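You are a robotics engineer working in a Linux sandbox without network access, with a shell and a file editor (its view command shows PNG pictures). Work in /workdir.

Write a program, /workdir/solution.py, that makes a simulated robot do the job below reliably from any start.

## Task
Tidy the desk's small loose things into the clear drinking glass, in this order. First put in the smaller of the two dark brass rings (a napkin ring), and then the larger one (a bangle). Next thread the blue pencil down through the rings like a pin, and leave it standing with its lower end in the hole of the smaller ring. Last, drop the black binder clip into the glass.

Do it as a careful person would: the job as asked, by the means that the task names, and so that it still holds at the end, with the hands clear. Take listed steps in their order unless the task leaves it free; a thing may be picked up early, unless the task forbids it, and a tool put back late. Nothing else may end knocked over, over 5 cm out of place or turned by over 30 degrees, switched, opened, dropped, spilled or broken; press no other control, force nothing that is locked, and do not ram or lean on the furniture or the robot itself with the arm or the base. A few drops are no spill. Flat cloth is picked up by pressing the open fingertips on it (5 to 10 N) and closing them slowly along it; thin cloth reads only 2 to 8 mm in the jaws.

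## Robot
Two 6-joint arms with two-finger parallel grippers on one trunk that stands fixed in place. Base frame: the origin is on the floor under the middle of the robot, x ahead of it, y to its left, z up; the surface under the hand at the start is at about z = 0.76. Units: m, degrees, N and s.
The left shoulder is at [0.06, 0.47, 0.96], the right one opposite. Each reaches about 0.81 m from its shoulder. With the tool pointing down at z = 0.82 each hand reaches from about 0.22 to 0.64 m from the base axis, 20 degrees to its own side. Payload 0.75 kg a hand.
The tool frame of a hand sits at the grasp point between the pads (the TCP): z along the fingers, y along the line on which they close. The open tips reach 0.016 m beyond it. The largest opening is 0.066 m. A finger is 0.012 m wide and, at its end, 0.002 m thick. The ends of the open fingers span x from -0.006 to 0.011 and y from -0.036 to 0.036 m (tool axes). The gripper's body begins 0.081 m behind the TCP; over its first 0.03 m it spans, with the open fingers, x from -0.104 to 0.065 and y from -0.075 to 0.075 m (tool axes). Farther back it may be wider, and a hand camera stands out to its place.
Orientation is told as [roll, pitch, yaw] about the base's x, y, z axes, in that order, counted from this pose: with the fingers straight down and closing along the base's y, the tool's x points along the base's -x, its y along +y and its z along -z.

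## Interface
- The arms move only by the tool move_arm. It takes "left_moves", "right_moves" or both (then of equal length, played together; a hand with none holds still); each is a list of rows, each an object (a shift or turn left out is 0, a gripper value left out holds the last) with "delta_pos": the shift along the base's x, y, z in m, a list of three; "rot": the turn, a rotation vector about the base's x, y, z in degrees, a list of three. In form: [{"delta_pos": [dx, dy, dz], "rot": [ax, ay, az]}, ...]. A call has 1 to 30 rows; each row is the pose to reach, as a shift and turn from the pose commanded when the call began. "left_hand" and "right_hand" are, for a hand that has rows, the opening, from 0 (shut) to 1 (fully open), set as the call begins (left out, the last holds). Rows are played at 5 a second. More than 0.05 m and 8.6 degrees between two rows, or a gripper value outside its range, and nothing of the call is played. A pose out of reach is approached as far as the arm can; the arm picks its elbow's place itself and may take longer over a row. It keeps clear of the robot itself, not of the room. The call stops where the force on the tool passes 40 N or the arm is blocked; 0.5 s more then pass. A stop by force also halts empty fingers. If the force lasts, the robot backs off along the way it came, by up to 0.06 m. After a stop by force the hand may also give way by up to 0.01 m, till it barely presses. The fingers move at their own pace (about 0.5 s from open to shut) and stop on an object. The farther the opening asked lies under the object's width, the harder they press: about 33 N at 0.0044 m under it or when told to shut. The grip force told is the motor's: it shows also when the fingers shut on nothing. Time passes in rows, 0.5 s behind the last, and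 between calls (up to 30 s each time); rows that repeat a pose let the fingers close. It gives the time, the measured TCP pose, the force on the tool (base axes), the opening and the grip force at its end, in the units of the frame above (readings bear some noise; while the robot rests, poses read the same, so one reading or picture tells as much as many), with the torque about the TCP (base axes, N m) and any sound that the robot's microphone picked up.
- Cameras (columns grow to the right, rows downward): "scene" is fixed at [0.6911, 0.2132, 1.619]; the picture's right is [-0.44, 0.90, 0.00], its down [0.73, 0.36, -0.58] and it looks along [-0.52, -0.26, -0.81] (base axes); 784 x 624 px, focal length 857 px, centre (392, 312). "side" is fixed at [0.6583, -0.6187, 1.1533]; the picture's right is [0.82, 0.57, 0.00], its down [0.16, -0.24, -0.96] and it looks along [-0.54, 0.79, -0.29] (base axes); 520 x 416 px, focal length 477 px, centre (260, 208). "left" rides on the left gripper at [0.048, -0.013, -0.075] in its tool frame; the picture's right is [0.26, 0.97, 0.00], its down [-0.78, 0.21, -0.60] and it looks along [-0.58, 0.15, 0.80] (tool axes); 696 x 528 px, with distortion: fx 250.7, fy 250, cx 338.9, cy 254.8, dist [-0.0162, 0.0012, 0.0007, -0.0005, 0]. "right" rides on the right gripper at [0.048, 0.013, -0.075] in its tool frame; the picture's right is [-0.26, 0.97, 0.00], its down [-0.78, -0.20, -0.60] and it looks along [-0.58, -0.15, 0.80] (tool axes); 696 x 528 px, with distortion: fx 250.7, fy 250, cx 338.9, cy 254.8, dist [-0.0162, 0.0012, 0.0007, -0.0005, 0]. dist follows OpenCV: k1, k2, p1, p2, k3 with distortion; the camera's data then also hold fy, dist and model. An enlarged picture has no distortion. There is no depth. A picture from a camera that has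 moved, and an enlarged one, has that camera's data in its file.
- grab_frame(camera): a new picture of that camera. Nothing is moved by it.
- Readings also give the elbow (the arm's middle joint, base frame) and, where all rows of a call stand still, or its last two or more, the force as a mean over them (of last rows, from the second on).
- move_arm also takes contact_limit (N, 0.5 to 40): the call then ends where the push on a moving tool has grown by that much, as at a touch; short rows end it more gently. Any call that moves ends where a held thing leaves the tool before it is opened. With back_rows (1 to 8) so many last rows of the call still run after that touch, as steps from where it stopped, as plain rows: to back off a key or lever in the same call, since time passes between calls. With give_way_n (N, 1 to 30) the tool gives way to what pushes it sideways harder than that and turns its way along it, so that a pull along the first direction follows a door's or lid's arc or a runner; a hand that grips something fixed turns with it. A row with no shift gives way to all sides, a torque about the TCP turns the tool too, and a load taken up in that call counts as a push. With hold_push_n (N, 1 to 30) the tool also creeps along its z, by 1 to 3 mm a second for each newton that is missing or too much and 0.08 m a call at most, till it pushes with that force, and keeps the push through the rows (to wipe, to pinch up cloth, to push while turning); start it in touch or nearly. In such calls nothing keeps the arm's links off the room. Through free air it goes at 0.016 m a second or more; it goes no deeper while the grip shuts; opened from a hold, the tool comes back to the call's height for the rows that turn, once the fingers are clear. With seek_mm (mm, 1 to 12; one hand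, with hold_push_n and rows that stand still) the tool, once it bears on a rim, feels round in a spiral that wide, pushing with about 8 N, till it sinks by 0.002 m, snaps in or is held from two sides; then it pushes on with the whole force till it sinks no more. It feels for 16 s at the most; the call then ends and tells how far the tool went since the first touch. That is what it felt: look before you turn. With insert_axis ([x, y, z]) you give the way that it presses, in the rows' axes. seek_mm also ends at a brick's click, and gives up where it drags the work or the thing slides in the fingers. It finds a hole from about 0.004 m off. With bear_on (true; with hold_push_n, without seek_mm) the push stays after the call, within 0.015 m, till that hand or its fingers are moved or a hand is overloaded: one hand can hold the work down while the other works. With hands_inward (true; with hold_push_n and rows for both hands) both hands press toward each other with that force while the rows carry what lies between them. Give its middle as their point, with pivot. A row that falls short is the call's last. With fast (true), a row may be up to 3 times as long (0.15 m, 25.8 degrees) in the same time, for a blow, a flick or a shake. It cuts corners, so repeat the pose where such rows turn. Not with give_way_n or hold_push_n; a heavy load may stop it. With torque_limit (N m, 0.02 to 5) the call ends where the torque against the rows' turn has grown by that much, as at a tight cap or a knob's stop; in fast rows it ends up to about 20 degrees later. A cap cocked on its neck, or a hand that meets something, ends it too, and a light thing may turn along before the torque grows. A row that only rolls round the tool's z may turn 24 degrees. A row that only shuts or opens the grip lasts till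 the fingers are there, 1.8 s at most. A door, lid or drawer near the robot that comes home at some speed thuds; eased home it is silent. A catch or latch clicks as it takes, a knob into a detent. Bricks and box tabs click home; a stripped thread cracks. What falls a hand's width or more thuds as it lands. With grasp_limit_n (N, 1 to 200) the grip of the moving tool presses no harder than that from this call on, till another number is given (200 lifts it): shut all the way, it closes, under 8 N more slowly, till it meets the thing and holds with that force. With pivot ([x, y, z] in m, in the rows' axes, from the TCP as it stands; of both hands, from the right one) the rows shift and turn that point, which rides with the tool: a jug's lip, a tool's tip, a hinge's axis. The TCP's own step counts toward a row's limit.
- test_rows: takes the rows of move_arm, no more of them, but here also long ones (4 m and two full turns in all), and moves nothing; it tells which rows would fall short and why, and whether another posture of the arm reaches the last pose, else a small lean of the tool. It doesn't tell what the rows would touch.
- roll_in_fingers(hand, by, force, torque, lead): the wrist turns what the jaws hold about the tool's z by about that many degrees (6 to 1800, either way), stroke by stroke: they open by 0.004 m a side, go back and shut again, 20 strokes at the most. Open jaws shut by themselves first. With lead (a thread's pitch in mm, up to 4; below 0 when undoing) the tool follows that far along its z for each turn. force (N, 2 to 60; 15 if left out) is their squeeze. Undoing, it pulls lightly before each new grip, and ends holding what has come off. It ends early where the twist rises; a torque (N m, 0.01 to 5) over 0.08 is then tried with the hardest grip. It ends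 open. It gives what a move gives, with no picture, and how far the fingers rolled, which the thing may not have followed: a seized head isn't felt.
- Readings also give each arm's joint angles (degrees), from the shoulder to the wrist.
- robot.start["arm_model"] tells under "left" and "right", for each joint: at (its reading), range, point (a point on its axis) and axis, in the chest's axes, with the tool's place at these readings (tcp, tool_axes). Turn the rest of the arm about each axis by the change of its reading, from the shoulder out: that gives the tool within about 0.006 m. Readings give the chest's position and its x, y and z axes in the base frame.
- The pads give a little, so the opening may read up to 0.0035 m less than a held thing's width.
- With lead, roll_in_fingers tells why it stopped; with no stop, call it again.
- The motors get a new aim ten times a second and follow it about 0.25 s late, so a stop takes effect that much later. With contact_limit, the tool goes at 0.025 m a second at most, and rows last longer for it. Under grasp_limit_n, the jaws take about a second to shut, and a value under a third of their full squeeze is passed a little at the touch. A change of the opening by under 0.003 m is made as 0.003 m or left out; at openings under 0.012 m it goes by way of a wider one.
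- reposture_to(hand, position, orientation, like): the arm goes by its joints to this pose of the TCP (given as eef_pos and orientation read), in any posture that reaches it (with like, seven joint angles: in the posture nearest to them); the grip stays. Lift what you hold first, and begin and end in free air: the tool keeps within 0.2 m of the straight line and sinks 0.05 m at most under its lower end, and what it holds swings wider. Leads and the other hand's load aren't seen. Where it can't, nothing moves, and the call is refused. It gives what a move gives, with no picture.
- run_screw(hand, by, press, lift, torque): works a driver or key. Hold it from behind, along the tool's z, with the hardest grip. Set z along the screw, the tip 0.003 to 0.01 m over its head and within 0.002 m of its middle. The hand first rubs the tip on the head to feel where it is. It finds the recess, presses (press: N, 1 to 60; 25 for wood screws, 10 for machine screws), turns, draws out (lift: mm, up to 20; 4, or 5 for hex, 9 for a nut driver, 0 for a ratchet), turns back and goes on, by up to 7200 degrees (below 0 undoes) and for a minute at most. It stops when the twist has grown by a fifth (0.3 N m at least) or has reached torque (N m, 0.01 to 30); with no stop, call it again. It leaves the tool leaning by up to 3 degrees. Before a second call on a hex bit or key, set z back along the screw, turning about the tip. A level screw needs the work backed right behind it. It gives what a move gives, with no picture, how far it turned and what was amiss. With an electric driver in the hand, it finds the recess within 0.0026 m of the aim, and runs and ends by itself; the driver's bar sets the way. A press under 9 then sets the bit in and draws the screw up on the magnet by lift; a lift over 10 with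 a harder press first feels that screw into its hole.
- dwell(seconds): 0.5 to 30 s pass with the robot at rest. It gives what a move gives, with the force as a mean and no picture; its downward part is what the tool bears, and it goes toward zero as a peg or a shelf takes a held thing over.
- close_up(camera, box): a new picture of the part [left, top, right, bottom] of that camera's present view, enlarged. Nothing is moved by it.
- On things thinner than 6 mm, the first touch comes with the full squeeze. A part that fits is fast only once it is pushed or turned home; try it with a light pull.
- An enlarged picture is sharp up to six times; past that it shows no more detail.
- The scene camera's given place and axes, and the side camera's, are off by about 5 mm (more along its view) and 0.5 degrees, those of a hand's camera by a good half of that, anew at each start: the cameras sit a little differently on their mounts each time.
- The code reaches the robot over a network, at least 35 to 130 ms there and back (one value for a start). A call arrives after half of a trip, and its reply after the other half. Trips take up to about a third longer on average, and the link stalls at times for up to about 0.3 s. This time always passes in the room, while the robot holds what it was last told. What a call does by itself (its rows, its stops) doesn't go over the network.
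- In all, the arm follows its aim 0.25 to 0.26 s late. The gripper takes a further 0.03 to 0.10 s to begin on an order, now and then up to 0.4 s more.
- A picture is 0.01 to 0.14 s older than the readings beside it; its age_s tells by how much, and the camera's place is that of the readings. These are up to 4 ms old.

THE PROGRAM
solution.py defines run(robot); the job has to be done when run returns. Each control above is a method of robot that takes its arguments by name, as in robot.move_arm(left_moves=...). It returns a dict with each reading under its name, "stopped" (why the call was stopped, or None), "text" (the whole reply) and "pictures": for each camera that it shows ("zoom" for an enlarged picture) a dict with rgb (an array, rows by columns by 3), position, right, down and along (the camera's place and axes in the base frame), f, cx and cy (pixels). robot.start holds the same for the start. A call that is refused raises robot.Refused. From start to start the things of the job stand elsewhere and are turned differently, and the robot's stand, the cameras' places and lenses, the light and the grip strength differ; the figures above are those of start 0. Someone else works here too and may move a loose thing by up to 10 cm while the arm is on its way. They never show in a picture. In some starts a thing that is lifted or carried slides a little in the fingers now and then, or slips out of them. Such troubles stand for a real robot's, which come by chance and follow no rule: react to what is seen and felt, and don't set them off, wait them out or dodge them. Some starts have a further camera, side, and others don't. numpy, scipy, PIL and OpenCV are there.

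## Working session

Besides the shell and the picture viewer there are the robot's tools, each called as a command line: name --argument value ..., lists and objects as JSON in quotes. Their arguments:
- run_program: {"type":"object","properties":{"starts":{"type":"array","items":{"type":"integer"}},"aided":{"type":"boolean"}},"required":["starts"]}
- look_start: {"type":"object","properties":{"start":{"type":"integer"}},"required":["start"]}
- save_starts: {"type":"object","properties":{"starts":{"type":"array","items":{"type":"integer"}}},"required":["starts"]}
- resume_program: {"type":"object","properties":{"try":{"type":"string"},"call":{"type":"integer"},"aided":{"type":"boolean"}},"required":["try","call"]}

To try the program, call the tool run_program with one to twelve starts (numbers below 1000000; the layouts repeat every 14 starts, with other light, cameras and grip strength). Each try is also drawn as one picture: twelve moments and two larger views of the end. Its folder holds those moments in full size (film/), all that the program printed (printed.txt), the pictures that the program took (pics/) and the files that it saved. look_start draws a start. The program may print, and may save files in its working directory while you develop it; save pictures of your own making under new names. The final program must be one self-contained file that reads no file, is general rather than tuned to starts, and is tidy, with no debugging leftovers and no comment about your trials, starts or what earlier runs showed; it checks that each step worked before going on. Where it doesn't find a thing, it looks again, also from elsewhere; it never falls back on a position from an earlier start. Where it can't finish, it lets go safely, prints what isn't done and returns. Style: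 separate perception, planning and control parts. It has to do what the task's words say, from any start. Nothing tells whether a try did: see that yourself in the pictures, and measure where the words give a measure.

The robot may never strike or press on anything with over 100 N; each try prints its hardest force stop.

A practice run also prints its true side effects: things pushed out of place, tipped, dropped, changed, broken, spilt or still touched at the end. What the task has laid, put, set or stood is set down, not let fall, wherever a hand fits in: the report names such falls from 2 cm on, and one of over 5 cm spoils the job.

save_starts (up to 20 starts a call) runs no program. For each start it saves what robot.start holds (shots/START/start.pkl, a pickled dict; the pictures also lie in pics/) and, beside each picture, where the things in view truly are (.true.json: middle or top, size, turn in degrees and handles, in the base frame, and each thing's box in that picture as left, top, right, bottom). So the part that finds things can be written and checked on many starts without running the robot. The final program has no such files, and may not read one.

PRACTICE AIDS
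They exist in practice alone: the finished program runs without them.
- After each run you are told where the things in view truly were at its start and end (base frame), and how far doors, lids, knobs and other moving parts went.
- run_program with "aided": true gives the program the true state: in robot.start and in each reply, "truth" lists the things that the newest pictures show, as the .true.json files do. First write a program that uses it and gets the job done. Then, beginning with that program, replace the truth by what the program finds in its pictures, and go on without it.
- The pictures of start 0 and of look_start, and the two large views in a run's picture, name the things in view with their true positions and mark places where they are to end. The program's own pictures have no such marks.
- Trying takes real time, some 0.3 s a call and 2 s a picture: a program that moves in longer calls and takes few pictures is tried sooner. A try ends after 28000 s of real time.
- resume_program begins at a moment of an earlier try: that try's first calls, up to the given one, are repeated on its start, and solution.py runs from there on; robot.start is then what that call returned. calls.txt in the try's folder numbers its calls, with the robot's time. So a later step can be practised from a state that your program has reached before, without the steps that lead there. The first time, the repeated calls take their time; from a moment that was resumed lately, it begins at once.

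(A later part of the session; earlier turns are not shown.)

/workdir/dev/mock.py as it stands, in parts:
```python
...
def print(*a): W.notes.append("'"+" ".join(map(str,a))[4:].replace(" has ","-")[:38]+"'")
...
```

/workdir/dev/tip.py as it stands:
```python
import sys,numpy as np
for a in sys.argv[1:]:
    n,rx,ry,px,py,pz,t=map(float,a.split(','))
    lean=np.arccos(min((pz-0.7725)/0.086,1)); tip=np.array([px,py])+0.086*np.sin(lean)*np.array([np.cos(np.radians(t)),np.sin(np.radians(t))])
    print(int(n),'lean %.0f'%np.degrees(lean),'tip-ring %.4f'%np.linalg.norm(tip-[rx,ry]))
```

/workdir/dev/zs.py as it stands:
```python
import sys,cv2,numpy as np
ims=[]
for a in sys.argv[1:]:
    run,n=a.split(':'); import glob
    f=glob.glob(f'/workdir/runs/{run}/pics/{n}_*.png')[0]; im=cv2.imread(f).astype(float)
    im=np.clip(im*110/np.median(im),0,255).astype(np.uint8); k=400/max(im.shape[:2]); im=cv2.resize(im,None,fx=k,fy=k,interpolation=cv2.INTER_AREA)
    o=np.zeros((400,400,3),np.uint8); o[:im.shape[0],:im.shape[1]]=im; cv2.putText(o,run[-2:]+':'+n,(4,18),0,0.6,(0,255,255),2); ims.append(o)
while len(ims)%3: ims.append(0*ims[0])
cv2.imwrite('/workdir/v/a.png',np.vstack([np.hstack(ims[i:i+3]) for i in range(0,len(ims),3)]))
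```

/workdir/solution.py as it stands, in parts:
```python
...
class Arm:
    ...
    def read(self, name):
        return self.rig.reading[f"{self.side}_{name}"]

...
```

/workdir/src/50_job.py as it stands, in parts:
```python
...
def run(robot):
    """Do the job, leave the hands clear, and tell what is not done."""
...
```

View /workdir/v/a.png

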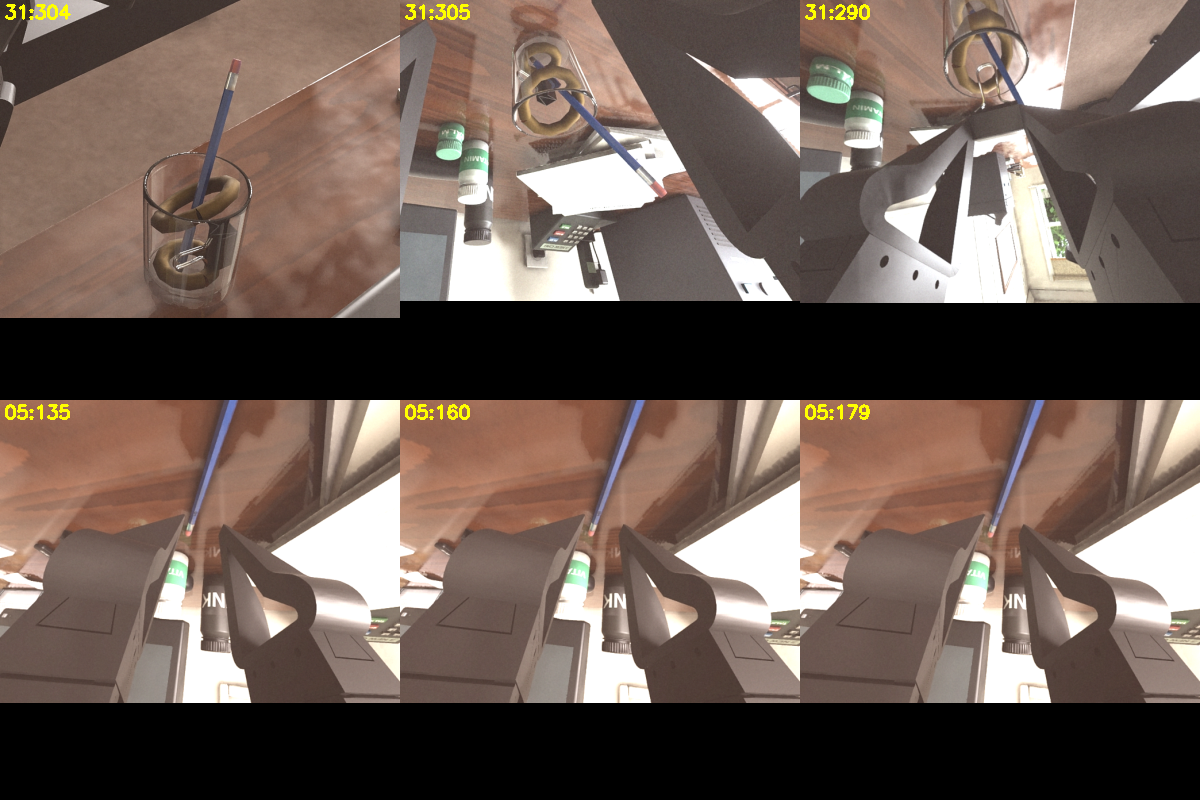

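run_program --starts '[104,106,107,108,109,126]'

```text
start 104: the program ran to its end; ended at 339 s after 226 calls; force stops 0; side effects: none; picture: runs/052_start104/film.png
truly, at the start (base frame, m): napkin ring middle [0.244, -0.13, 0.766], turned -100.0 degrees; tumbler middle [0.329, 0.085, 0.806], turned -99.0 degrees; brass bangle middle [0.447, -0.111, 0.766], turned -78.0 degrees; pencil middle [0.247, 0.237, 0.764], turned -82.0 degrees; binder clip middle [0.405, 0.052, 0.768], turned 3.0 degrees; lid middle [0.575, 0.13, 0.844], turned -90.0 degrees; lid middle [0.54, 0.07, 0.799], turned -90.0 degrees; balm jar middle [0.54, 0.07, 0.781], turned -90.0 degrees; vitamin bottle middle [0.575, 0.13, 0.804], turned -90.0 degrees; lid middle [0.67, 0.19, 0.879], turned -90.0 degrees; ink bottle middle [0.67, 0.19, 0.821], turned -90.0 degrees; usb stick middle [0.54, -0.1, 0.764], turned -20.0 degrees; letter middle [0.41, -0.345, 0.787], its own corners [[0.273, -0.268, 0.79], [0.301, -0.455, 0.77], [0.547, -0.422, 0.789], [0.518, -0.235, 0.766]], 100% lying open; glasses case middle [0.65, 0.07, 0.78], turned -80.0 degrees; stapled manual middle [0.425, -0.31, 0.763], turned -82.0 degrees; monitor middle [0.7, -0.115, 0.975], turned -88.0 degrees
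truly, at the end (base frame, m): napkin ring middle [0.326, 0.084, 0.778], turned -106.0 degrees; tumbler middle [0.329, 0.085, 0.806], turned -99.0 degrees; brass bangle middle [0.329, 0.085, 0.836], turned -87.0 degrees; pencil middle [0.304, 0.07, 0.849], turned 37.0 degrees; binder clip middle [0.336, 0.086, 0.8], turned -136.0 degrees; letter middle [0.41, -0.345, 0.787], its own corners [[0.273, -0.268, 0.79], [0.301, -0.455, 0.77], [0.547, -0.422, 0.789], [0.518, -0.235, 0.766]], 100% lying open; keyboard middle [0.445, -0.425, 0.778], turned -52.0 degrees; keyboard enter key middle [0.485, -0.472, 0.786], slid to -0.0 (shut 0.0, open 0.003); file folder middle [0.47, 0.45, 0.764], turned -30.0 degrees; stapled manual middle [0.425, -0.31, 0.763], turned -82.0 degrees; legal pad middle [0.37, -0.58, 0.763], turned 10.0 degrees; file folder middle [0.51, 0.426, 0.781], turned 14.0 degrees; stapled report middle [0.5, 0.42, 0.773], turned -70.0 degrees; letter middle [0.55, 0.42, 0.803], its own corners [[0.374, 0.413, 0.803], [0.513, 0.248, 0.803], [0.726, 0.427, 0.803], [0.588, 0.592, 0.803]], 100% lying open; stapled report middle [0.54, 0.42, 0.79], turned -30.0 degrees; file folder middle [0.55, 0.402, 0.798], turned 58.0 degrees
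truly, parts that move: monitor power key slides from 0 (shut) to 3 (open) mm: -0 at the start, -0 to -0 on the way, -0 at the end; keyboard enter key slides from 0 (shut) to 3 (open) mm: -0 at the start, -0 to -0 on the way, -0 at the end; keyboard print key slides from 0 (shut) to 3 (open) mm: -0 at the start, -0 to -0 on the way, -0 at the end; keyboard sleep key slides from 0 (shut) to 3 (open) mm: -0 at the start, -0 to -0 on the way, -0 at the end

start 106: the program ran to its end; ended at 376 s after 267 calls; force stops 0; side effects: none; picture: runs/052_start106/film.png
truly, at the start (base frame, m): napkin ring middle [0.24, -0.051, 0.766], turned 170.0 degrees; tumbler middle [0.453, 0.099, 0.806], turned 178.0 degrees; brass bangle middle [0.372, -0.116, 0.766], turned -123.0 degrees; pencil middle [0.249, 0.13, 0.764], turned 95.0 degrees; binder clip middle [0.442, 0.0, 0.768], turned 26.0 degrees; lid middle [0.575, 0.13, 0.844], turned -90.0 degrees; lid middle [0.54, 0.07, 0.799], turned -90.0 degrees; vitamin bottle middle [0.575, 0.13, 0.804], turned -90.0 degrees; balm jar middle [0.54, 0.07, 0.781], turned -90.0 degrees; lid middle [0.67, 0.19, 0.879], turned -90.0 degrees; letter middle [0.41, -0.345, 0.787], its own corners [[0.273, -0.268, 0.79], [0.301, -0.455, 0.77], [0.547, -0.422, 0.789], [0.518, -0.235, 0.766]], 100% lying open; file folder middle [0.55, 0.402, 0.798], turned 58.0 degrees; ink bottle middle [0.67, 0.19, 0.821], turned -90.0 degrees; stapled report middle [0.5, 0.42, 0.773], turned -70.0 degrees; stapled manual middle [0.425, -0.31, 0.763], turned -82.0 degrees; file folder middle [0.51, 0.426, 0.781], turned 14.0 degrees
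truly, at the end (base frame, m): napkin ring middle [0.458, 0.093, 0.778], turned 50.0 degrees; tumbler middle [0.455, 0.099, 0.806], turned -179.0 degrees; brass bangle middle [0.454, 0.099, 0.835], turned 52.0 degrees; pencil middle [0.459, 0.127, 0.845], turned -86.0 degrees; binder clip middle [0.444, 0.094, 0.795], turned 82.0 degrees; letter middle [0.41, -0.345, 0.787], its own corners [[0.273, -0.268, 0.79], [0.301, -0.455, 0.77], [0.547, -0.422, 0.789], [0.518, -0.235, 0.766]], 100% lying open; keyboard middle [0.445, -0.425, 0.778], turned -52.0 degrees; keyboard enter key middle [0.486, -0.472, 0.786], slid to -0.0 (shut 0.0, open 0.003); file folder middle [0.47, 0.45, 0.764], turned -30.0 degrees; stapled manual middle [0.425, -0.31, 0.763], turned -82.0 degrees; legal pad middle [0.37, -0.58, 0.763], turned 10.0 degrees; file folder middle [0.51, 0.426, 0.781], turned 14.0 degrees; stapled report middle [0.5, 0.42, 0.773], turned -70.0 degrees; letter middle [0.55, 0.42, 0.803], its own corners [[0.374, 0.413, 0.803], [0.512, 0.248, 0.803], [0.726, 0.427, 0.803], [0.587, 0.592, 0.803]], 100% lying open; stapled report middle [0.54, 0.42, 0.79], turned -30.0 degrees; file folder middle [0.55, 0.402, 0.798], turned 58.0 degrees
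truly, parts that move: monitor power key slides from 0 (shut) to 3 (open) mm: -0 at the start, -0 to -0 on the way, -0 at the end; keyboard enter key slides from 0 (shut) to 3 (open) mm: -0 at the start, -0 to -0 on the way, -0 at the end; keyboard print key slides from 0 (shut) to 3 (open) mm: -0 at the start, -0 to -0 on the way, -0 at the end

start 107: the program ran to its end; ended at 451 s after 327 calls; force stops 0; side effects: none; picture: runs/052_start107/film.png
truly, at the start (base frame, m): napkin ring middle [0.384, -0.01, 0.766], turned 152.0 degrees; tumbler middle [0.268, 0.086, 0.806], turned 3.0 degrees; brass bangle middle [0.329, -0.12, 0.766], turned -69.0 degrees; pencil middle [0.393, 0.192, 0.764], turned 176.0 degrees; binder clip middle [0.465, -0.085, 0.768], turned -78.0 degrees; lid middle [0.575, 0.13, 0.844], turned -90.0 degrees; lid middle [0.54, 0.07, 0.799], turned -90.0 degrees; vitamin bottle middle [0.575, 0.13, 0.804], turned -90.0 degrees; letter middle [0.41, -0.345, 0.787], its own corners [[0.273, -0.268, 0.79], [0.301, -0.455, 0.77], [0.547, -0.422, 0.789], [0.518, -0.235, 0.766]], 100% lying open; balm jar middle [0.54, 0.07, 0.781], turned -90.0 degrees; lid middle [0.67, 0.19, 0.879], turned -90.0 degrees; stapled manual middle [0.425, -0.31, 0.763], turned -82.0 degrees; usb stick middle [0.54, -0.1, 0.764], turned -20.0 degrees; file folder middle [0.55, 0.402, 0.798], turned 58.0 degrees; monitor middle [0.7, -0.115, 0.975], turned -88.0 degrees; stapled report middle [0.5, 0.42, 0.773], turned -70.0 degrees
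truly, at the end (base frame, m): napkin ring middle [0.268, 0.079, 0.778], turned -47.0 degrees; tumbler middle [0.269, 0.086, 0.806], turned 3.0 degrees; brass bangle middle [0.269, 0.086, 0.836], turned -81.0 degrees; pencil middle [0.25, 0.1, 0.85], turned -66.0 degrees; binder clip middle [0.275, 0.088, 0.796], turned -135.0 degrees; letter middle [0.41, -0.345, 0.787], its own corners [[0.273, -0.268, 0.79], [0.301, -0.455, 0.77], [0.547, -0.422, 0.789], [0.518, -0.235, 0.766]], 100% lying open; keyboard middle [0.445, -0.425, 0.778], turned -52.0 degrees; keyboard enter key middle [0.485, -0.472, 0.786], slid to -0.0 (shut 0.0, open 0.003); stapled manual middle [0.425, -0.31, 0.763], turned -82.0 degrees; file folder middle [0.47, 0.45, 0.764], turned -30.0 degrees; legal pad middle [0.37, -0.58, 0.763], turned 10.0 degrees; file folder middle [0.51, 0.426, 0.781], turned 14.0 degrees; stapled report middle [0.5, 0.42, 0.773], turned -70.0 degrees; letter middle [0.55, 0.42, 0.803], its own corners [[0.374, 0.413, 0.803], [0.513, 0.248, 0.803], [0.726, 0.427, 0.803], [0.588, 0.592, 0.803]], 100% lying open; stapled report middle [0.54, 0.42, 0.79], turned -30.0 degrees; file folder middle [0.55, 0.402, 0.798], turned 58.0 degrees
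truly, parts that move: monitor power key slides from 0 (shut) to 3 (open) mm: -0 at the start, -0 to -0 on the way, -0 at the end; keyboard enter key slides from 0 (shut) to 3 (open) mm: -0 at the start, -0 to -0 on the way, -0 at the end; keyboard print key slides from 0 (shut) to 3 (open) mm: -0 at the start, -0 to -0 on the way, -0 at the end; keyboard tray slides from 0 (shut) to 280 (open) mm: 0 at the start, 0 to 0 on the way, 0 at the end

start 108: the program ran to its end; ended at 436 s after 313 calls; force stops 0; side effects: none; picture: runs/052_start108/film.png
truly, at the start (base frame, m): napkin ring middle [0.27, 0.041, 0.766], turned 87.0 degrees; tumbler middle [0.428, 0.074, 0.806], turned -12.0 degrees; brass bangle middle [0.378, -0.142, 0.766], turned -175.0 degrees; pencil middle [0.352, 0.185, 0.764], turned -12.0 degrees; binder clip middle [0.454, -0.025, 0.768], turned -23.0 degrees; lid middle [0.575, 0.13, 0.844], turned -90.0 degrees; lid middle [0.54, 0.07, 0.799], turned -90.0 degrees; usb stick middle [0.54, -0.1, 0.764], turned -20.0 degrees; letter middle [0.41, -0.345, 0.787], its own corners [[0.273, -0.268, 0.79], [0.301, -0.455, 0.77], [0.547, -0.422, 0.789], [0.518, -0.235, 0.766]], 100% lying open; stapled manual middle [0.425, -0.31, 0.763], turned -82.0 degrees; monitor middle [0.7, -0.115, 0.975], turned -88.0 degrees; vitamin bottle middle [0.575, 0.13, 0.804], turned -90.0 degrees; balm jar middle [0.54, 0.07, 0.781], turned -90.0 degrees; lid middle [0.67, 0.19, 0.879], turned -90.0 degrees; keyboard middle [0.445, -0.425, 0.778], turned -52.0 degrees; file folder middle [0.55, 0.402, 0.798], turned 58.0 degrees
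truly, at the end (base frame, m): napkin ring middle [0.432, 0.073, 0.778], turned 139.0 degrees; tumbler middle [0.426, 0.072, 0.806], turned -15.0 degrees; brass bangle middle [0.426, 0.072, 0.835], turned -143.0 degrees; pencil middle [0.405, 0.054, 0.846], turned 24.0 degrees; binder clip middle [0.423, 0.077, 0.795], turned -10.0 degrees; letter middle [0.41, -0.345, 0.787], its own corners [[0.273, -0.268, 0.79], [0.301, -0.455, 0.77], [0.547, -0.422, 0.789], [0.518, -0.235, 0.766]], 100% lying open; keyboard middle [0.445, -0.425, 0.778], turned -52.0 degrees; keyboard enter key middle [0.485, -0.472, 0.786], slid to -0.0 (shut 0.0, open 0.003); stapled manual middle [0.425, -0.31, 0.763], turned -82.0 degrees; file folder middle [0.47, 0.45, 0.764], turned -30.0 degrees; legal pad middle [0.37, -0.58, 0.763], turned 10.0 degrees; file folder middle [0.51, 0.426, 0.781], turned 14.0 degrees; stapled report middle [0.5, 0.42, 0.773], turned -70.0 degrees; letter middle [0.55, 0.42, 0.803], its own corners [[0.374, 0.413, 0.803], [0.513, 0.248, 0.803], [0.726, 0.427, 0.803], [0.588, 0.592, 0.803]], 100% lying open; stapled report middle [0.54, 0.42, 0.79], turned -30.0 degrees; file folder middle [0.55, 0.402, 0.798], turned 58.0 degrees
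truly, parts that move: monitor power key slides from 0 (shut) to 3 (open) mm: -0 at the start, -0 to -0 on the way, -0 at the end; keyboard enter key slides from 0 (shut) to 3 (open) mm: -0 at the start, -0 to -0 on the way, -0 at the end; keyboard print key slides from 0 (shut) to 3 (open) mm: -0 at the start, -0 to -0 on the way, -0 at the end
the fingers missed the pencil

start 109: the program ran to its end; ended at 468 s after 348 calls; force stops 0; side effects: none; picture: runs/052_start109/film.png
truly, at the start (base frame, m): napkin ring middle [0.244, -0.046, 0.766], turned 95.0 degrees; tumbler middle [0.311, 0.097, 0.806], turned 107.0 degrees; brass bangle middle [0.439, -0.131, 0.766], turned 87.0 degrees; pencil middle [0.326, 0.197, 0.764], turned 21.0 degrees; binder clip middle [0.469, -0.027, 0.768], turned -43.0 degrees; usb stick middle [0.54, -0.1, 0.764], turned -20.0 degrees; monitor middle [0.7, -0.115, 0.975], turned -88.0 degrees; lid middle [0.54, 0.07, 0.799], turned -90.0 degrees; stapled manual middle [0.425, -0.31, 0.763], turned -82.0 degrees; letter middle [0.41, -0.345, 0.787], its own corners [[0.273, -0.268, 0.79], [0.301, -0.455, 0.77], [0.547, -0.422, 0.789], [0.518, -0.235, 0.766]], 100% lying open; balm jar middle [0.54, 0.07, 0.781], turned -90.0 degrees; lid middle [0.575, 0.13, 0.844], turned -90.0 degrees; vitamin bottle middle [0.575, 0.13, 0.804], turned -90.0 degrees; keyboard middle [0.445, -0.425, 0.778], turned -52.0 degrees; lid middle [0.67, 0.19, 0.879], turned -90.0 degrees; monitor power key middle [0.661, -0.342, 0.863], slid to -0.0 (shut 0.0, open 0.003)
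truly, at the end (base frame, m): napkin ring middle [0.31, 0.092, 0.778], turned 117.0 degrees; tumbler middle [0.311, 0.097, 0.806], turned 107.0 degrees; brass bangle middle [0.312, 0.098, 0.843], turned 123.0 degrees; pencil middle [0.29, 0.104, 0.851], turned -35.0 degrees; binder clip middle [0.321, 0.092, 0.798], turned -144.0 degrees; letter middle [0.41, -0.345, 0.787], its own corners [[0.273, -0.268, 0.79], [0.301, -0.455, 0.77], [0.547, -0.422, 0.789], [0.518, -0.235, 0.766]], 100% lying open; keyboard middle [0.445, -0.425, 0.778], turned -52.0 degrees; keyboard enter key middle [0.485, -0.472, 0.786], slid to -0.0 (shut 0.0, open 0.003); stapled manual middle [0.425, -0.31, 0.763], turned -82.0 degrees; file folder middle [0.47, 0.45, 0.764], turned -30.0 degrees; legal pad middle [0.37, -0.58, 0.763], turned 10.0 degrees; file folder middle [0.51, 0.426, 0.781], turned 14.0 degrees; stapled report middle [0.5, 0.42, 0.773], turned -70.0 degrees; letter middle [0.55, 0.42, 0.803], its own corners [[0.374, 0.413, 0.803], [0.513, 0.248, 0.803], [0.726, 0.427, 0.803], [0.588, 0.592, 0.803]], 100% lying open; stapled report middle [0.54, 0.42, 0.79], turned -30.0 degrees; file folder middle [0.55, 0.402, 0.798], turned 58.0 degrees
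truly, parts that move: monitor power key slides from 0 (shut) to 3 (open) mm: -0 at the start, -0 to -0 on the way, -0 at the end; keyboard enter key slides from 0 (shut) to 3 (open) mm: -0 at the start, -0 to -0 on the way, -0 at the end; keyboard print key slides from 0 (shut) to 3 (open) mm: -0 at the start, -0 to -0 on the way, -0 at the end
the pencil has slipped

start 126: the program ran to its end; ended at 341 s after 234 calls; force stops 0; side effects: none; picture: runs/052_start126/film.png
truly, at the start (base frame, m): napkin ring middle [0.239, -0.02, 0.766], turned 6.0 degrees; tumbler middle [0.391, 0.005, 0.806], turned 66.0 degrees; brass bangle middle [0.275, -0.122, 0.766], turned 121.0 degrees; pencil middle [0.239, 0.182, 0.764], turned 73.0 degrees; binder clip middle [0.484, -0.068, 0.768], turned 14.0 degrees; lid middle [0.575, 0.03, 0.844], turned -90.0 degrees; lid middle [0.54, -0.03, 0.799], turned -90.0 degrees; vitamin bottle middle [0.575, 0.03, 0.804], turned -90.0 degrees; balm jar middle [0.54, -0.03, 0.781], turned -90.0 degrees; lid middle [0.67, 0.09, 0.879], turned -90.0 degrees; file folder middle [0.55, 0.302, 0.798], turned 58.0 degrees; stapled report middle [0.5, 0.32, 0.773], turned -70.0 degrees; file folder middle [0.51, 0.326, 0.781], turned 14.0 degrees; letter middle [0.55, 0.32, 0.803], its own corners [[0.374, 0.313, 0.803], [0.512, 0.148, 0.803], [0.726, 0.327, 0.803], [0.587, 0.492, 0.803]], 100% lying open; stapled report middle [0.54, 0.32, 0.79], turned -30.0 degrees; file folder middle [0.47, 0.35, 0.764], turned -30.0 degrees
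truly, at the end (base frame, m): napkin ring middle [0.39, -0.002, 0.778], turned -100.0 degrees; tumbler middle [0.39, 0.005, 0.806], turned 64.0 degrees; brass bangle middle [0.391, 0.005, 0.848], turned -138.0 degrees; pencil middle [0.379, 0.022, 0.85], turned -78.0 degrees; binder clip middle [0.393, 0.008, 0.795], turned -76.0 degrees; letter middle [0.41, -0.445, 0.787], its own corners [[0.273, -0.368, 0.79], [0.301, -0.555, 0.77], [0.547, -0.522, 0.789], [0.518, -0.335, 0.766]], 100% lying open; stapled manual middle [0.425, -0.41, 0.763], turned -82.0 degrees; keyboard middle [0.445, -0.525, 0.778], turned -52.0 degrees; file folder middle [0.47, 0.35, 0.764], turned -30.0 degrees; file folder middle [0.51, 0.326, 0.781], turned 14.0 degrees; stapled report middle [0.5, 0.32, 0.773], turned -70.0 degrees; keyboard enter key middle [0.486, -0.572, 0.786], slid to -0.0 (shut 0.0, open 0.003); letter middle [0.55, 0.32, 0.803], its own corners [[0.374, 0.313, 0.803], [0.512, 0.148, 0.803], [0.726, 0.327, 0.803], [0.587, 0.492, 0.803]], 100% lying open; stapled report middle [0.54, 0.32, 0.79], turned -30.0 degrees; file folder middle [0.55, 0.302, 0.798], turned 58.0 degrees; keyboard print key middle [0.551, -0.563, 0.786], slid to -0.0 (shut 0.0, open 0.003)
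truly, parts that move: keyboard enter key slides from 0 (shut) to 3 (open) mm: -0 at the start, -0 to -0 on the way, -0 at the end; keyboard print key slides from 0 (shut) to 3 (open) mm: -0 at the start, -0 to -0 on the way, -0 at the end; computer eject key slides from 0 (shut) to 3 (open) mm: -0 at the start, -0 to -0 on the way, -0 at the end; computer backup key slides from 0 (shut) to 3 (open) mm: -0 at the start, -0 to -0 on the way, -0 at the end
```

```bash
cd /workdir; md5sum solution.py; cp solution.py bak/solution_run051.py; python dev/tip.py 104,0.326,0.084,0.304,0.07,0.849,37 106,0.458,0.093,0.459,0.127,0.845,-86 107,0.268,0.079,0.25,0.1,0.85,-66 108,0.432,0.073,0.405,0.054,0.846,24 109,0.31,0.092,0.29,0.104,0.851,-35 126,0.39,-0.002,0.379,0.022,0.85,-78
A=""; for r in 052_start104 052_start106 052_start107 052_start108 052_start109 052_start126 051_start129 051_start130 051_start113 051_start114 051_start105 051_start131; do n=$(ls runs/$r/pics | grep zoom.png | tail -2 | head -1 | cut -c1-3); A="$A $r:$n"; done; echo $A; python dev/zs.py $A; for r in 052_start107 052_start108 052_start109; do ls runs/$r/pics | grep png | cut -c1-5 | tr '\n' ' '; echo; done
```

```text
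d6a6a41eedc6285989db71144dcdf4b7  solution.py
104 lean 27 tip-ring 0.0135
106 lean 33 tip-ring 0.0129
107 lean 26 tip-ring 0.0134
108 lean 31 tip-ring 0.0138
109 lean 24 tip-ring 0.0120
126 lean 26 tip-ring 0.0129
052_start104:250 052_start106:293 052_start107:357 052_start108:338 052_start109:377 052_start126:257 051_start129:306 051_start130:279 051_start113:309 051_start114:344 051_start105:377 051_start131:304
000_l 000_r 000_s 000_s 003_s 004_l 005_r 008_s 009_l 010_r 017_s 022_r 024_r 025_s 049_r 052_r 055_r 071_z 072_z 076_s 080_r 082_r 083_s 104_r 106_r 112_r 115_r 120_r 135_z 136_z 140_s 144_l 146_l 147_s 183_s 186_r 189_r 190_s 215_z 216_z 219_z 220_z 223_z 224_z 227_z 228_z 232_z 233_z 244_z 245_z 247_z 248_z 258_z 259_z 268_z 269_z 273_s 274_z 279_r 281_r 282_s 303_r 305_r 310_r 315_r 320_r 325_r 329_r 331_r 336_r 341_r 354_s 357_z 358_z 
000_l 000_r 000_s 000_s 003_s 004_l 005_r 008_s 009_l 010_r 017_s 022_l 024_l 025_s 047_l 049_l 055_l 069_z 070_z 074_s 078_r 080_r 081_s 102_r 104_r 110_r 115_r 128_z 129_z 133_s 138_l 140_l 142_l 143_s 165_s 168_l 170_l 171_s 194_z 195_z 199_z 200_z 204_z 205_z 216_z 217_z 225_z 226_z 236_z 237_z 240_s 241_z 244_r 246_r 247_s 284_s 285_z 290_l 292_l 293_s 315_l 317_l 321_l 334_s 337_z 338_z 341_z 
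000_l 000_r 000_s 000_s 003_s 004_l 005_r 008_s 009_l 010_r 017_s 021_l 023_l 024_s 043_l 046_l 051_l 062_z 063_z 067_s 071_r 073_r 074_s 093_r 095_r 101_r 114_z 115_z 119_s 123_l 125_l 126_s 163_s 166_r 169_r 171_r 172_s 198_z 199_z 203_s 206_r 208_r 209_s 234_z 235_z 239_z 240_z 242_z 243_z 251_z 252_z 260_z 261_z 267_z 268_z 272_s 273_z 276_r 278_r 279_s 320_s 321_z 326_r 328_r 329_s 349_r 351_r 356_r 360_r 374_s 377_z 378_z 
```

View /workdir/v/a.png

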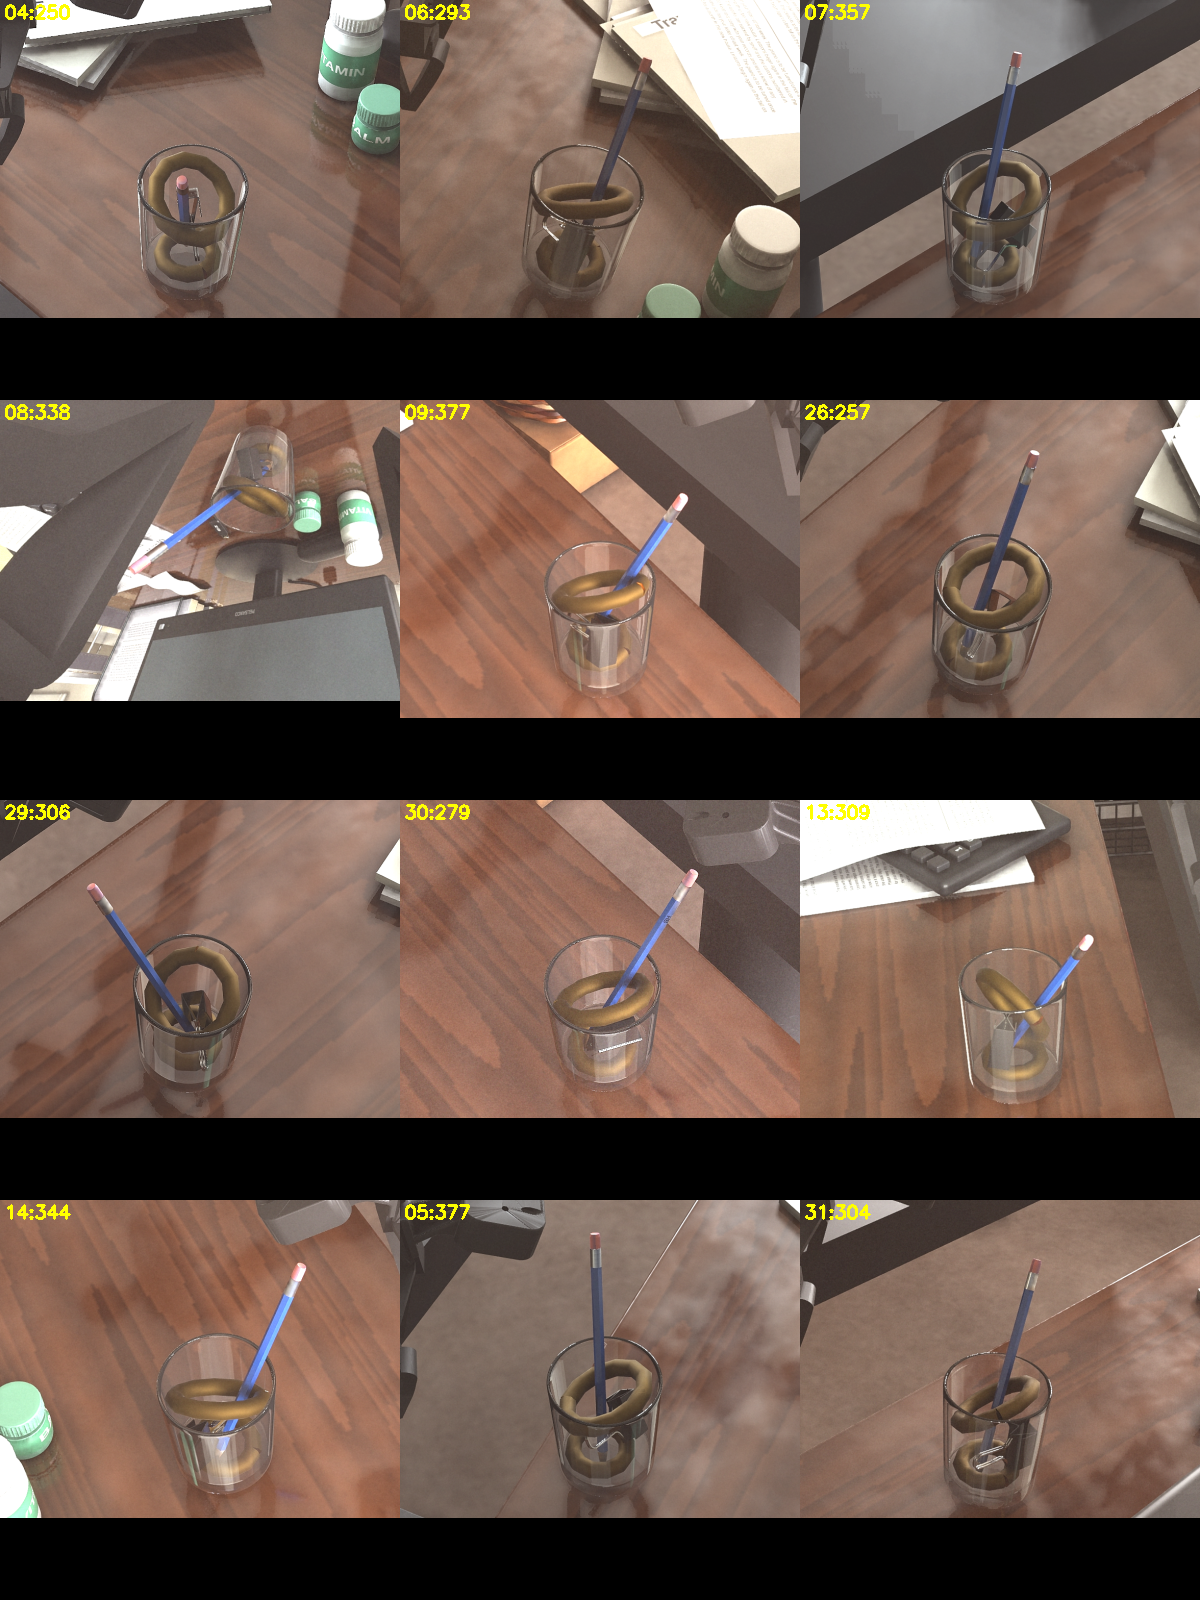

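run_program --starts '[124,125]'

```text
start 124: the program ran to its end; ended at 402 s after 286 calls; force stops 0; side effects: none; picture: runs/053_start124/film.png
truly, at the start (base frame, m): napkin ring middle [0.303, -0.093, 0.766], turned 61.0 degrees; tumbler middle [0.33, 0.1, 0.806], turned -90.0 degrees; brass bangle middle [0.435, -0.122, 0.766], turned -7.0 degrees; pencil middle [0.25, 0.35, 0.764], turned 85.0 degrees; binder clip middle [0.438, 0.054, 0.768], turned -98.0 degrees; lid middle [0.575, 0.13, 0.844], turned -90.0 degrees; lid middle [0.54, 0.07, 0.799], turned -90.0 degrees; letter middle [0.41, -0.345, 0.787], its own corners [[0.273, -0.268, 0.79], [0.301, -0.455, 0.77], [0.547, -0.422, 0.789], [0.518, -0.235, 0.766]], 100% lying open; stapled manual middle [0.425, -0.31, 0.763], turned -82.0 degrees; usb stick middle [0.54, -0.1, 0.764], turned -20.0 degrees; vitamin bottle middle [0.575, 0.13, 0.804], turned -90.0 degrees; balm jar middle [0.54, 0.07, 0.781], turned -90.0 degrees; monitor middle [0.7, -0.115, 0.975], turned -88.0 degrees; lid middle [0.67, 0.19, 0.879], turned -90.0 degrees; keyboard middle [0.445, -0.425, 0.778], turned -52.0 degrees; file folder middle [0.55, 0.402, 0.798], turned 58.0 degrees
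truly, at the end (base frame, m): napkin ring middle [0.329, 0.099, 0.778], turned -164.0 degrees; tumbler middle [0.33, 0.1, 0.806], turned -90.0 degrees; brass bangle middle [0.33, 0.101, 0.834], turned -11.0 degrees; pencil middle [0.316, 0.116, 0.852], turned -57.0 degrees; binder clip middle [0.34, 0.1, 0.811], turned -135.0 degrees; letter middle [0.41, -0.345, 0.787], its own corners [[0.273, -0.268, 0.79], [0.301, -0.455, 0.77], [0.547, -0.422, 0.789], [0.518, -0.235, 0.766]], 100% lying open; keyboard middle [0.445, -0.425, 0.778], turned -52.0 degrees; keyboard enter key middle [0.485, -0.472, 0.786], slid to -0.0 (shut 0.0, open 0.003); file folder middle [0.47, 0.45, 0.764], turned -30.0 degrees; stapled manual middle [0.425, -0.31, 0.763], turned -82.0 degrees; legal pad middle [0.37, -0.58, 0.763], turned 10.0 degrees; file folder middle [0.51, 0.426, 0.781], turned 14.0 degrees; stapled report middle [0.5, 0.42, 0.773], turned -70.0 degrees; letter middle [0.55, 0.42, 0.803], its own corners [[0.374, 0.413, 0.803], [0.513, 0.248, 0.803], [0.726, 0.427, 0.803], [0.588, 0.592, 0.803]], 100% lying open; stapled report middle [0.54, 0.42, 0.79], turned -30.0 degrees; file folder middle [0.55, 0.402, 0.798], turned 58.0 degrees
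truly, parts that move: monitor power key slides from 0 (shut) to 3 (open) mm: -0 at the start, -0 to -0 on the way, -0 at the end; keyboard enter key slides from 0 (shut) to 3 (open) mm: -0 at the start, -0 to -0 on the way, -0 at the end; keyboard print key slides from 0 (shut) to 3 (open) mm: -0 at the start, -0 to -0 on the way, -0 at the end

start 125: the program ran to its end; ended at 433 s after 316 calls; force stops 0; side effects: none; picture: runs/053_start125/film.png
truly, at the start (base frame, m): napkin ring middle [0.39, -0.152, 0.766], turned 102.0 degrees; tumbler middle [0.36, 0.026, 0.806], turned 104.0 degrees; brass bangle middle [0.508, -0.069, 0.766], turned -155.0 degrees; pencil middle [0.338, 0.182, 0.764], turned -89.0 degrees; binder clip middle [0.558, 0.039, 0.768], turned -68.0 degrees; letter middle [0.51, -0.345, 0.787], its own corners [[0.373, -0.268, 0.79], [0.401, -0.455, 0.77], [0.647, -0.422, 0.789], [0.618, -0.235, 0.766]], 100% lying open; stapled manual middle [0.525, -0.31, 0.763], turned -82.0 degrees; keyboard middle [0.545, -0.425, 0.778], turned -52.0 degrees; usb stick middle [0.64, -0.1, 0.764], turned -20.0 degrees; monitor middle [0.8, -0.115, 0.975], turned -88.0 degrees; keyboard enter key middle [0.585, -0.472, 0.786], slid to -0.0 (shut 0.0, open 0.003); lid middle [0.64, 0.07, 0.799], turned -90.0 degrees
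truly, at the end (base frame, m): napkin ring middle [0.36, 0.028, 0.778], turned 72.0 degrees; tumbler middle [0.359, 0.025, 0.806], turned 106.0 degrees; brass bangle middle [0.359, 0.025, 0.834], turned 151.0 degrees; pencil middle [0.342, 0.001, 0.847], turned 46.0 degrees; binder clip middle [0.357, 0.031, 0.808], turned -8.0 degrees; letter middle [0.51, -0.345, 0.787], its own corners [[0.373, -0.268, 0.79], [0.401, -0.455, 0.77], [0.647, -0.422, 0.789], [0.618, -0.235, 0.766]], 100% lying open; keyboard middle [0.545, -0.425, 0.778], turned -52.0 degrees; legal pad middle [0.47, -0.58, 0.763], turned 10.0 degrees; stapled manual middle [0.525, -0.31, 0.763], turned -82.0 degrees; keyboard enter key middle [0.585, -0.472, 0.786], slid to -0.0 (shut 0.0, open 0.003); file folder middle [0.61, 0.426, 0.781], turned 14.0 degrees; letter middle [0.65, 0.42, 0.803], its own corners [[0.474, 0.413, 0.803], [0.613, 0.247, 0.803], [0.826, 0.427, 0.803], [0.688, 0.592, 0.803]], 100% lying open; file folder middle [0.65, 0.402, 0.798], turned 58.0 degrees
truly, parts that move: keyboard enter key slides from 0 (shut) to 3 (open) mm: -0 at the start, -0 to -0 on the way, -0 at the end; keyboard print key slides from 0 (shut) to 3 (open) mm: -0 at the start, -0 to -0 on the way, -0 at the end; keyboard tray slides from 0 (shut) to 280 (open) mm: 0 at the start, 0 to 0 on the way, 0 at the end; monitor power key slides from 0 (shut) to 3 (open) mm: -0 at the start, -0 to -0 on the way, -0 at the end
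the pencil has slipped
```

```bash
cd /workdir; md5sum solution.py; cat src/*.py | cmp - solution.py && echo "final build"; wc -l solution.py; awk 'length>120' solution.py | wc -l; grep -n "open(\|imwrite\|pickle\|truth\|np.save\|np.load" solution.py; grep -n -i "start [0-9]\|layout\|trial\|debug\|TODO" solution.py; grep -n "^import\|^from\|print(" solution.py; python - <<'E'
import re,ast
s=open('solution.py').read(); t=ast.parse(s)
names=[n.name for n in ast.walk(t) if isinstance(n,(ast.FunctionDef,ast.ClassDef))]+re.findall(r'\b[A-Z][A-Z_]{2,}\b',s)
print('unused:',sorted({n for n in names if len(re.findall(r'\b'+n+r'\b',s))<2}))
E
```

```text
d6a6a41eedc6285989db71144dcdf4b7  solution.py
final build
2319 solution.py
0
744:        trial = pencil(x)
745:        ends = trial.point - np.array([[0.03], [0.12]]) * trial.way
748:            lengthwise = np.cross(normal, unit(seen.point - view.position)) @ (trial.point - view.position)
6:import copy
7:from dataclasses import dataclass, field, replace
8:from functools import partial
10:import cv2
11:import numpy as np
12:from scipy import ndimage
13:from scipy.optimize import least_squares
14:from scipy.spatial import cKDTree
15:from scipy.spatial.transform import Rotation
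2223:            print(f"{trouble}; trying again")
2278:                print(trouble)
2300:                print(trouble)
2308:        print(f"Nothing is done: {trouble}")
2315:        print(f"Given up: {trouble}")
2319:        print(f"Not done: {fault}")
unused: ['INTER_LINEAR']
```

```bash
cd /workdir; python dev/tip.py 124,0.329,0.099,0.316,0.116,0.852,-57 125,0.36,0.028,0.342,0.001,0.847,46; ls runs/053_start125/pics | grep png | cut -c1-5 | tr '\n' ' '; echo; python - <<'E'
import glob,os,subprocess
def L(r): return sorted(os.path.basename(f) for f in glob.glob(f'runs/{r}/pics/*.png'))
a=[]
for r in('053_start124','053_start125'):
    a.append(f"{r}:{[f for f in L(r) if 'zoom' in f][-2][:3]}")
sc=[f[:3] for f in L('053_start125') if 'scene' in f and 110<int(f[:3])<215]
a+=['052_start109:172','052_start109:203']+[f'053_start125:{n}' for n in sc][:5]
print(a); subprocess.run(['python','dev/zs.py',*a])
E
```

```text
124 lean 22 tip-ring 0.0116
125 lean 30 tip-ring 0.0125
000_l 000_r 000_s 000_s 003_s 004_l 005_r 008_s 009_l 010_r 017_s 021_r 023_r 024_s 045_r 047_r 052_r 066_z 067_z 071_s 075_r 077_r 078_s 099_r 102_r 107_r 121_z 122_z 126_s 130_l 132_l 133_s 154_z 155_z 158_s 161_l 163_l 164_s 187_z 188_z 191_z 192_z 196_z 197_z 206_z 207_z 216_z 217_z 224_z 225_z 228_s 229_z 232_l 235_l 236_s 287_s 288_z 291_l 293_l 294_s 312_l 314_l 318_l 323_l 328_l 341_s 344_z 345_z 
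['053_start124:313', '053_start125:344', '052_start109:172', '052_start109:203', '053_start125:126', '053_start125:133', '053_start125:158', '053_start125:164']
```

View /workdir/v/a.png

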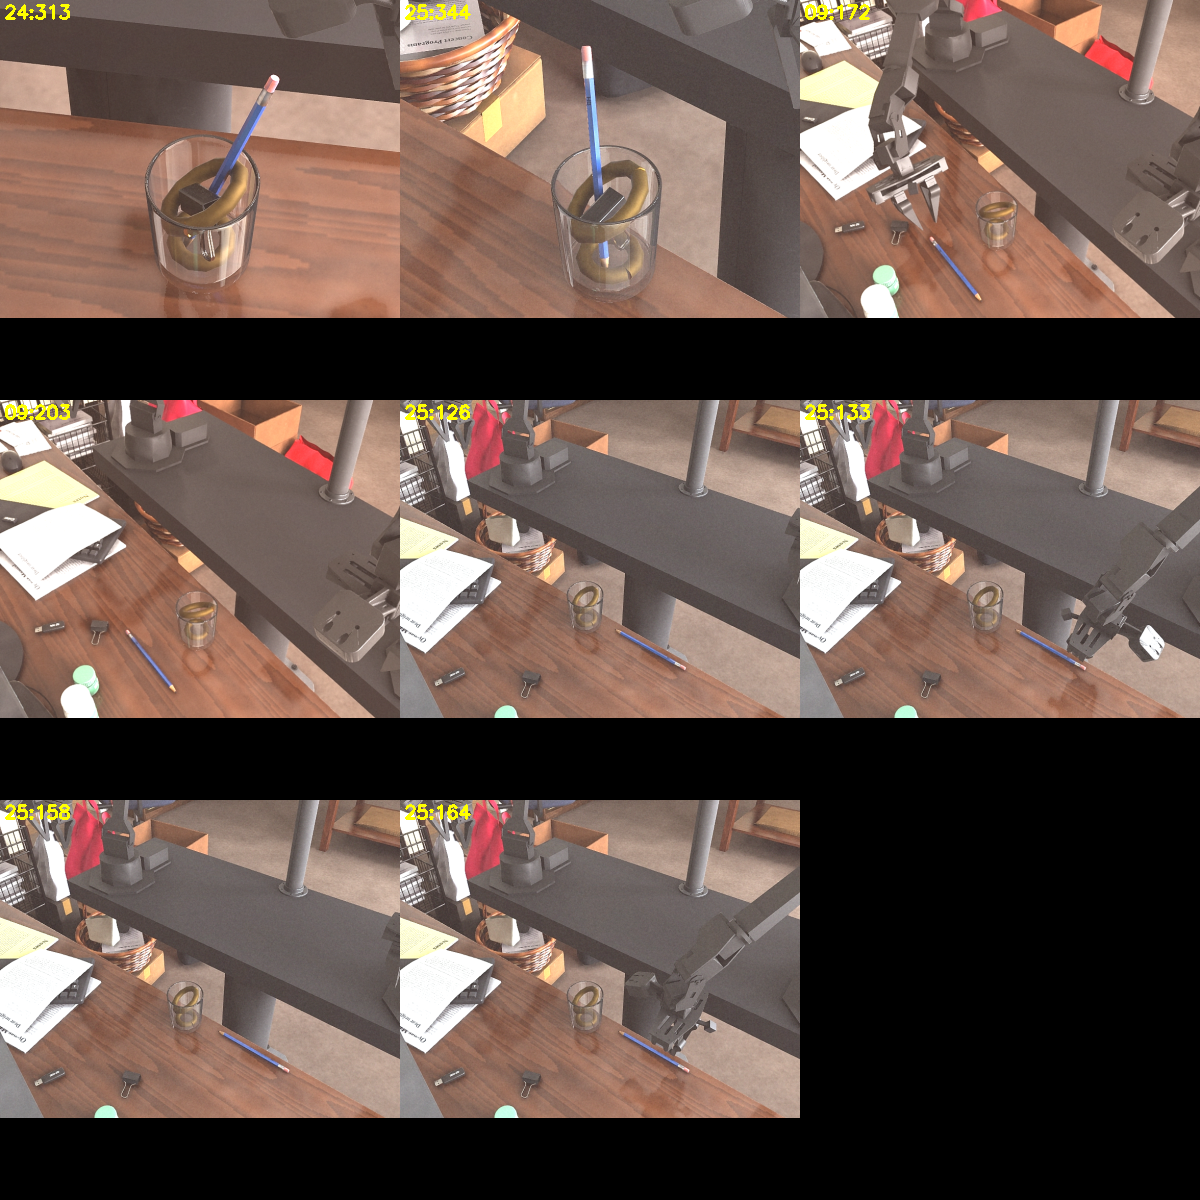

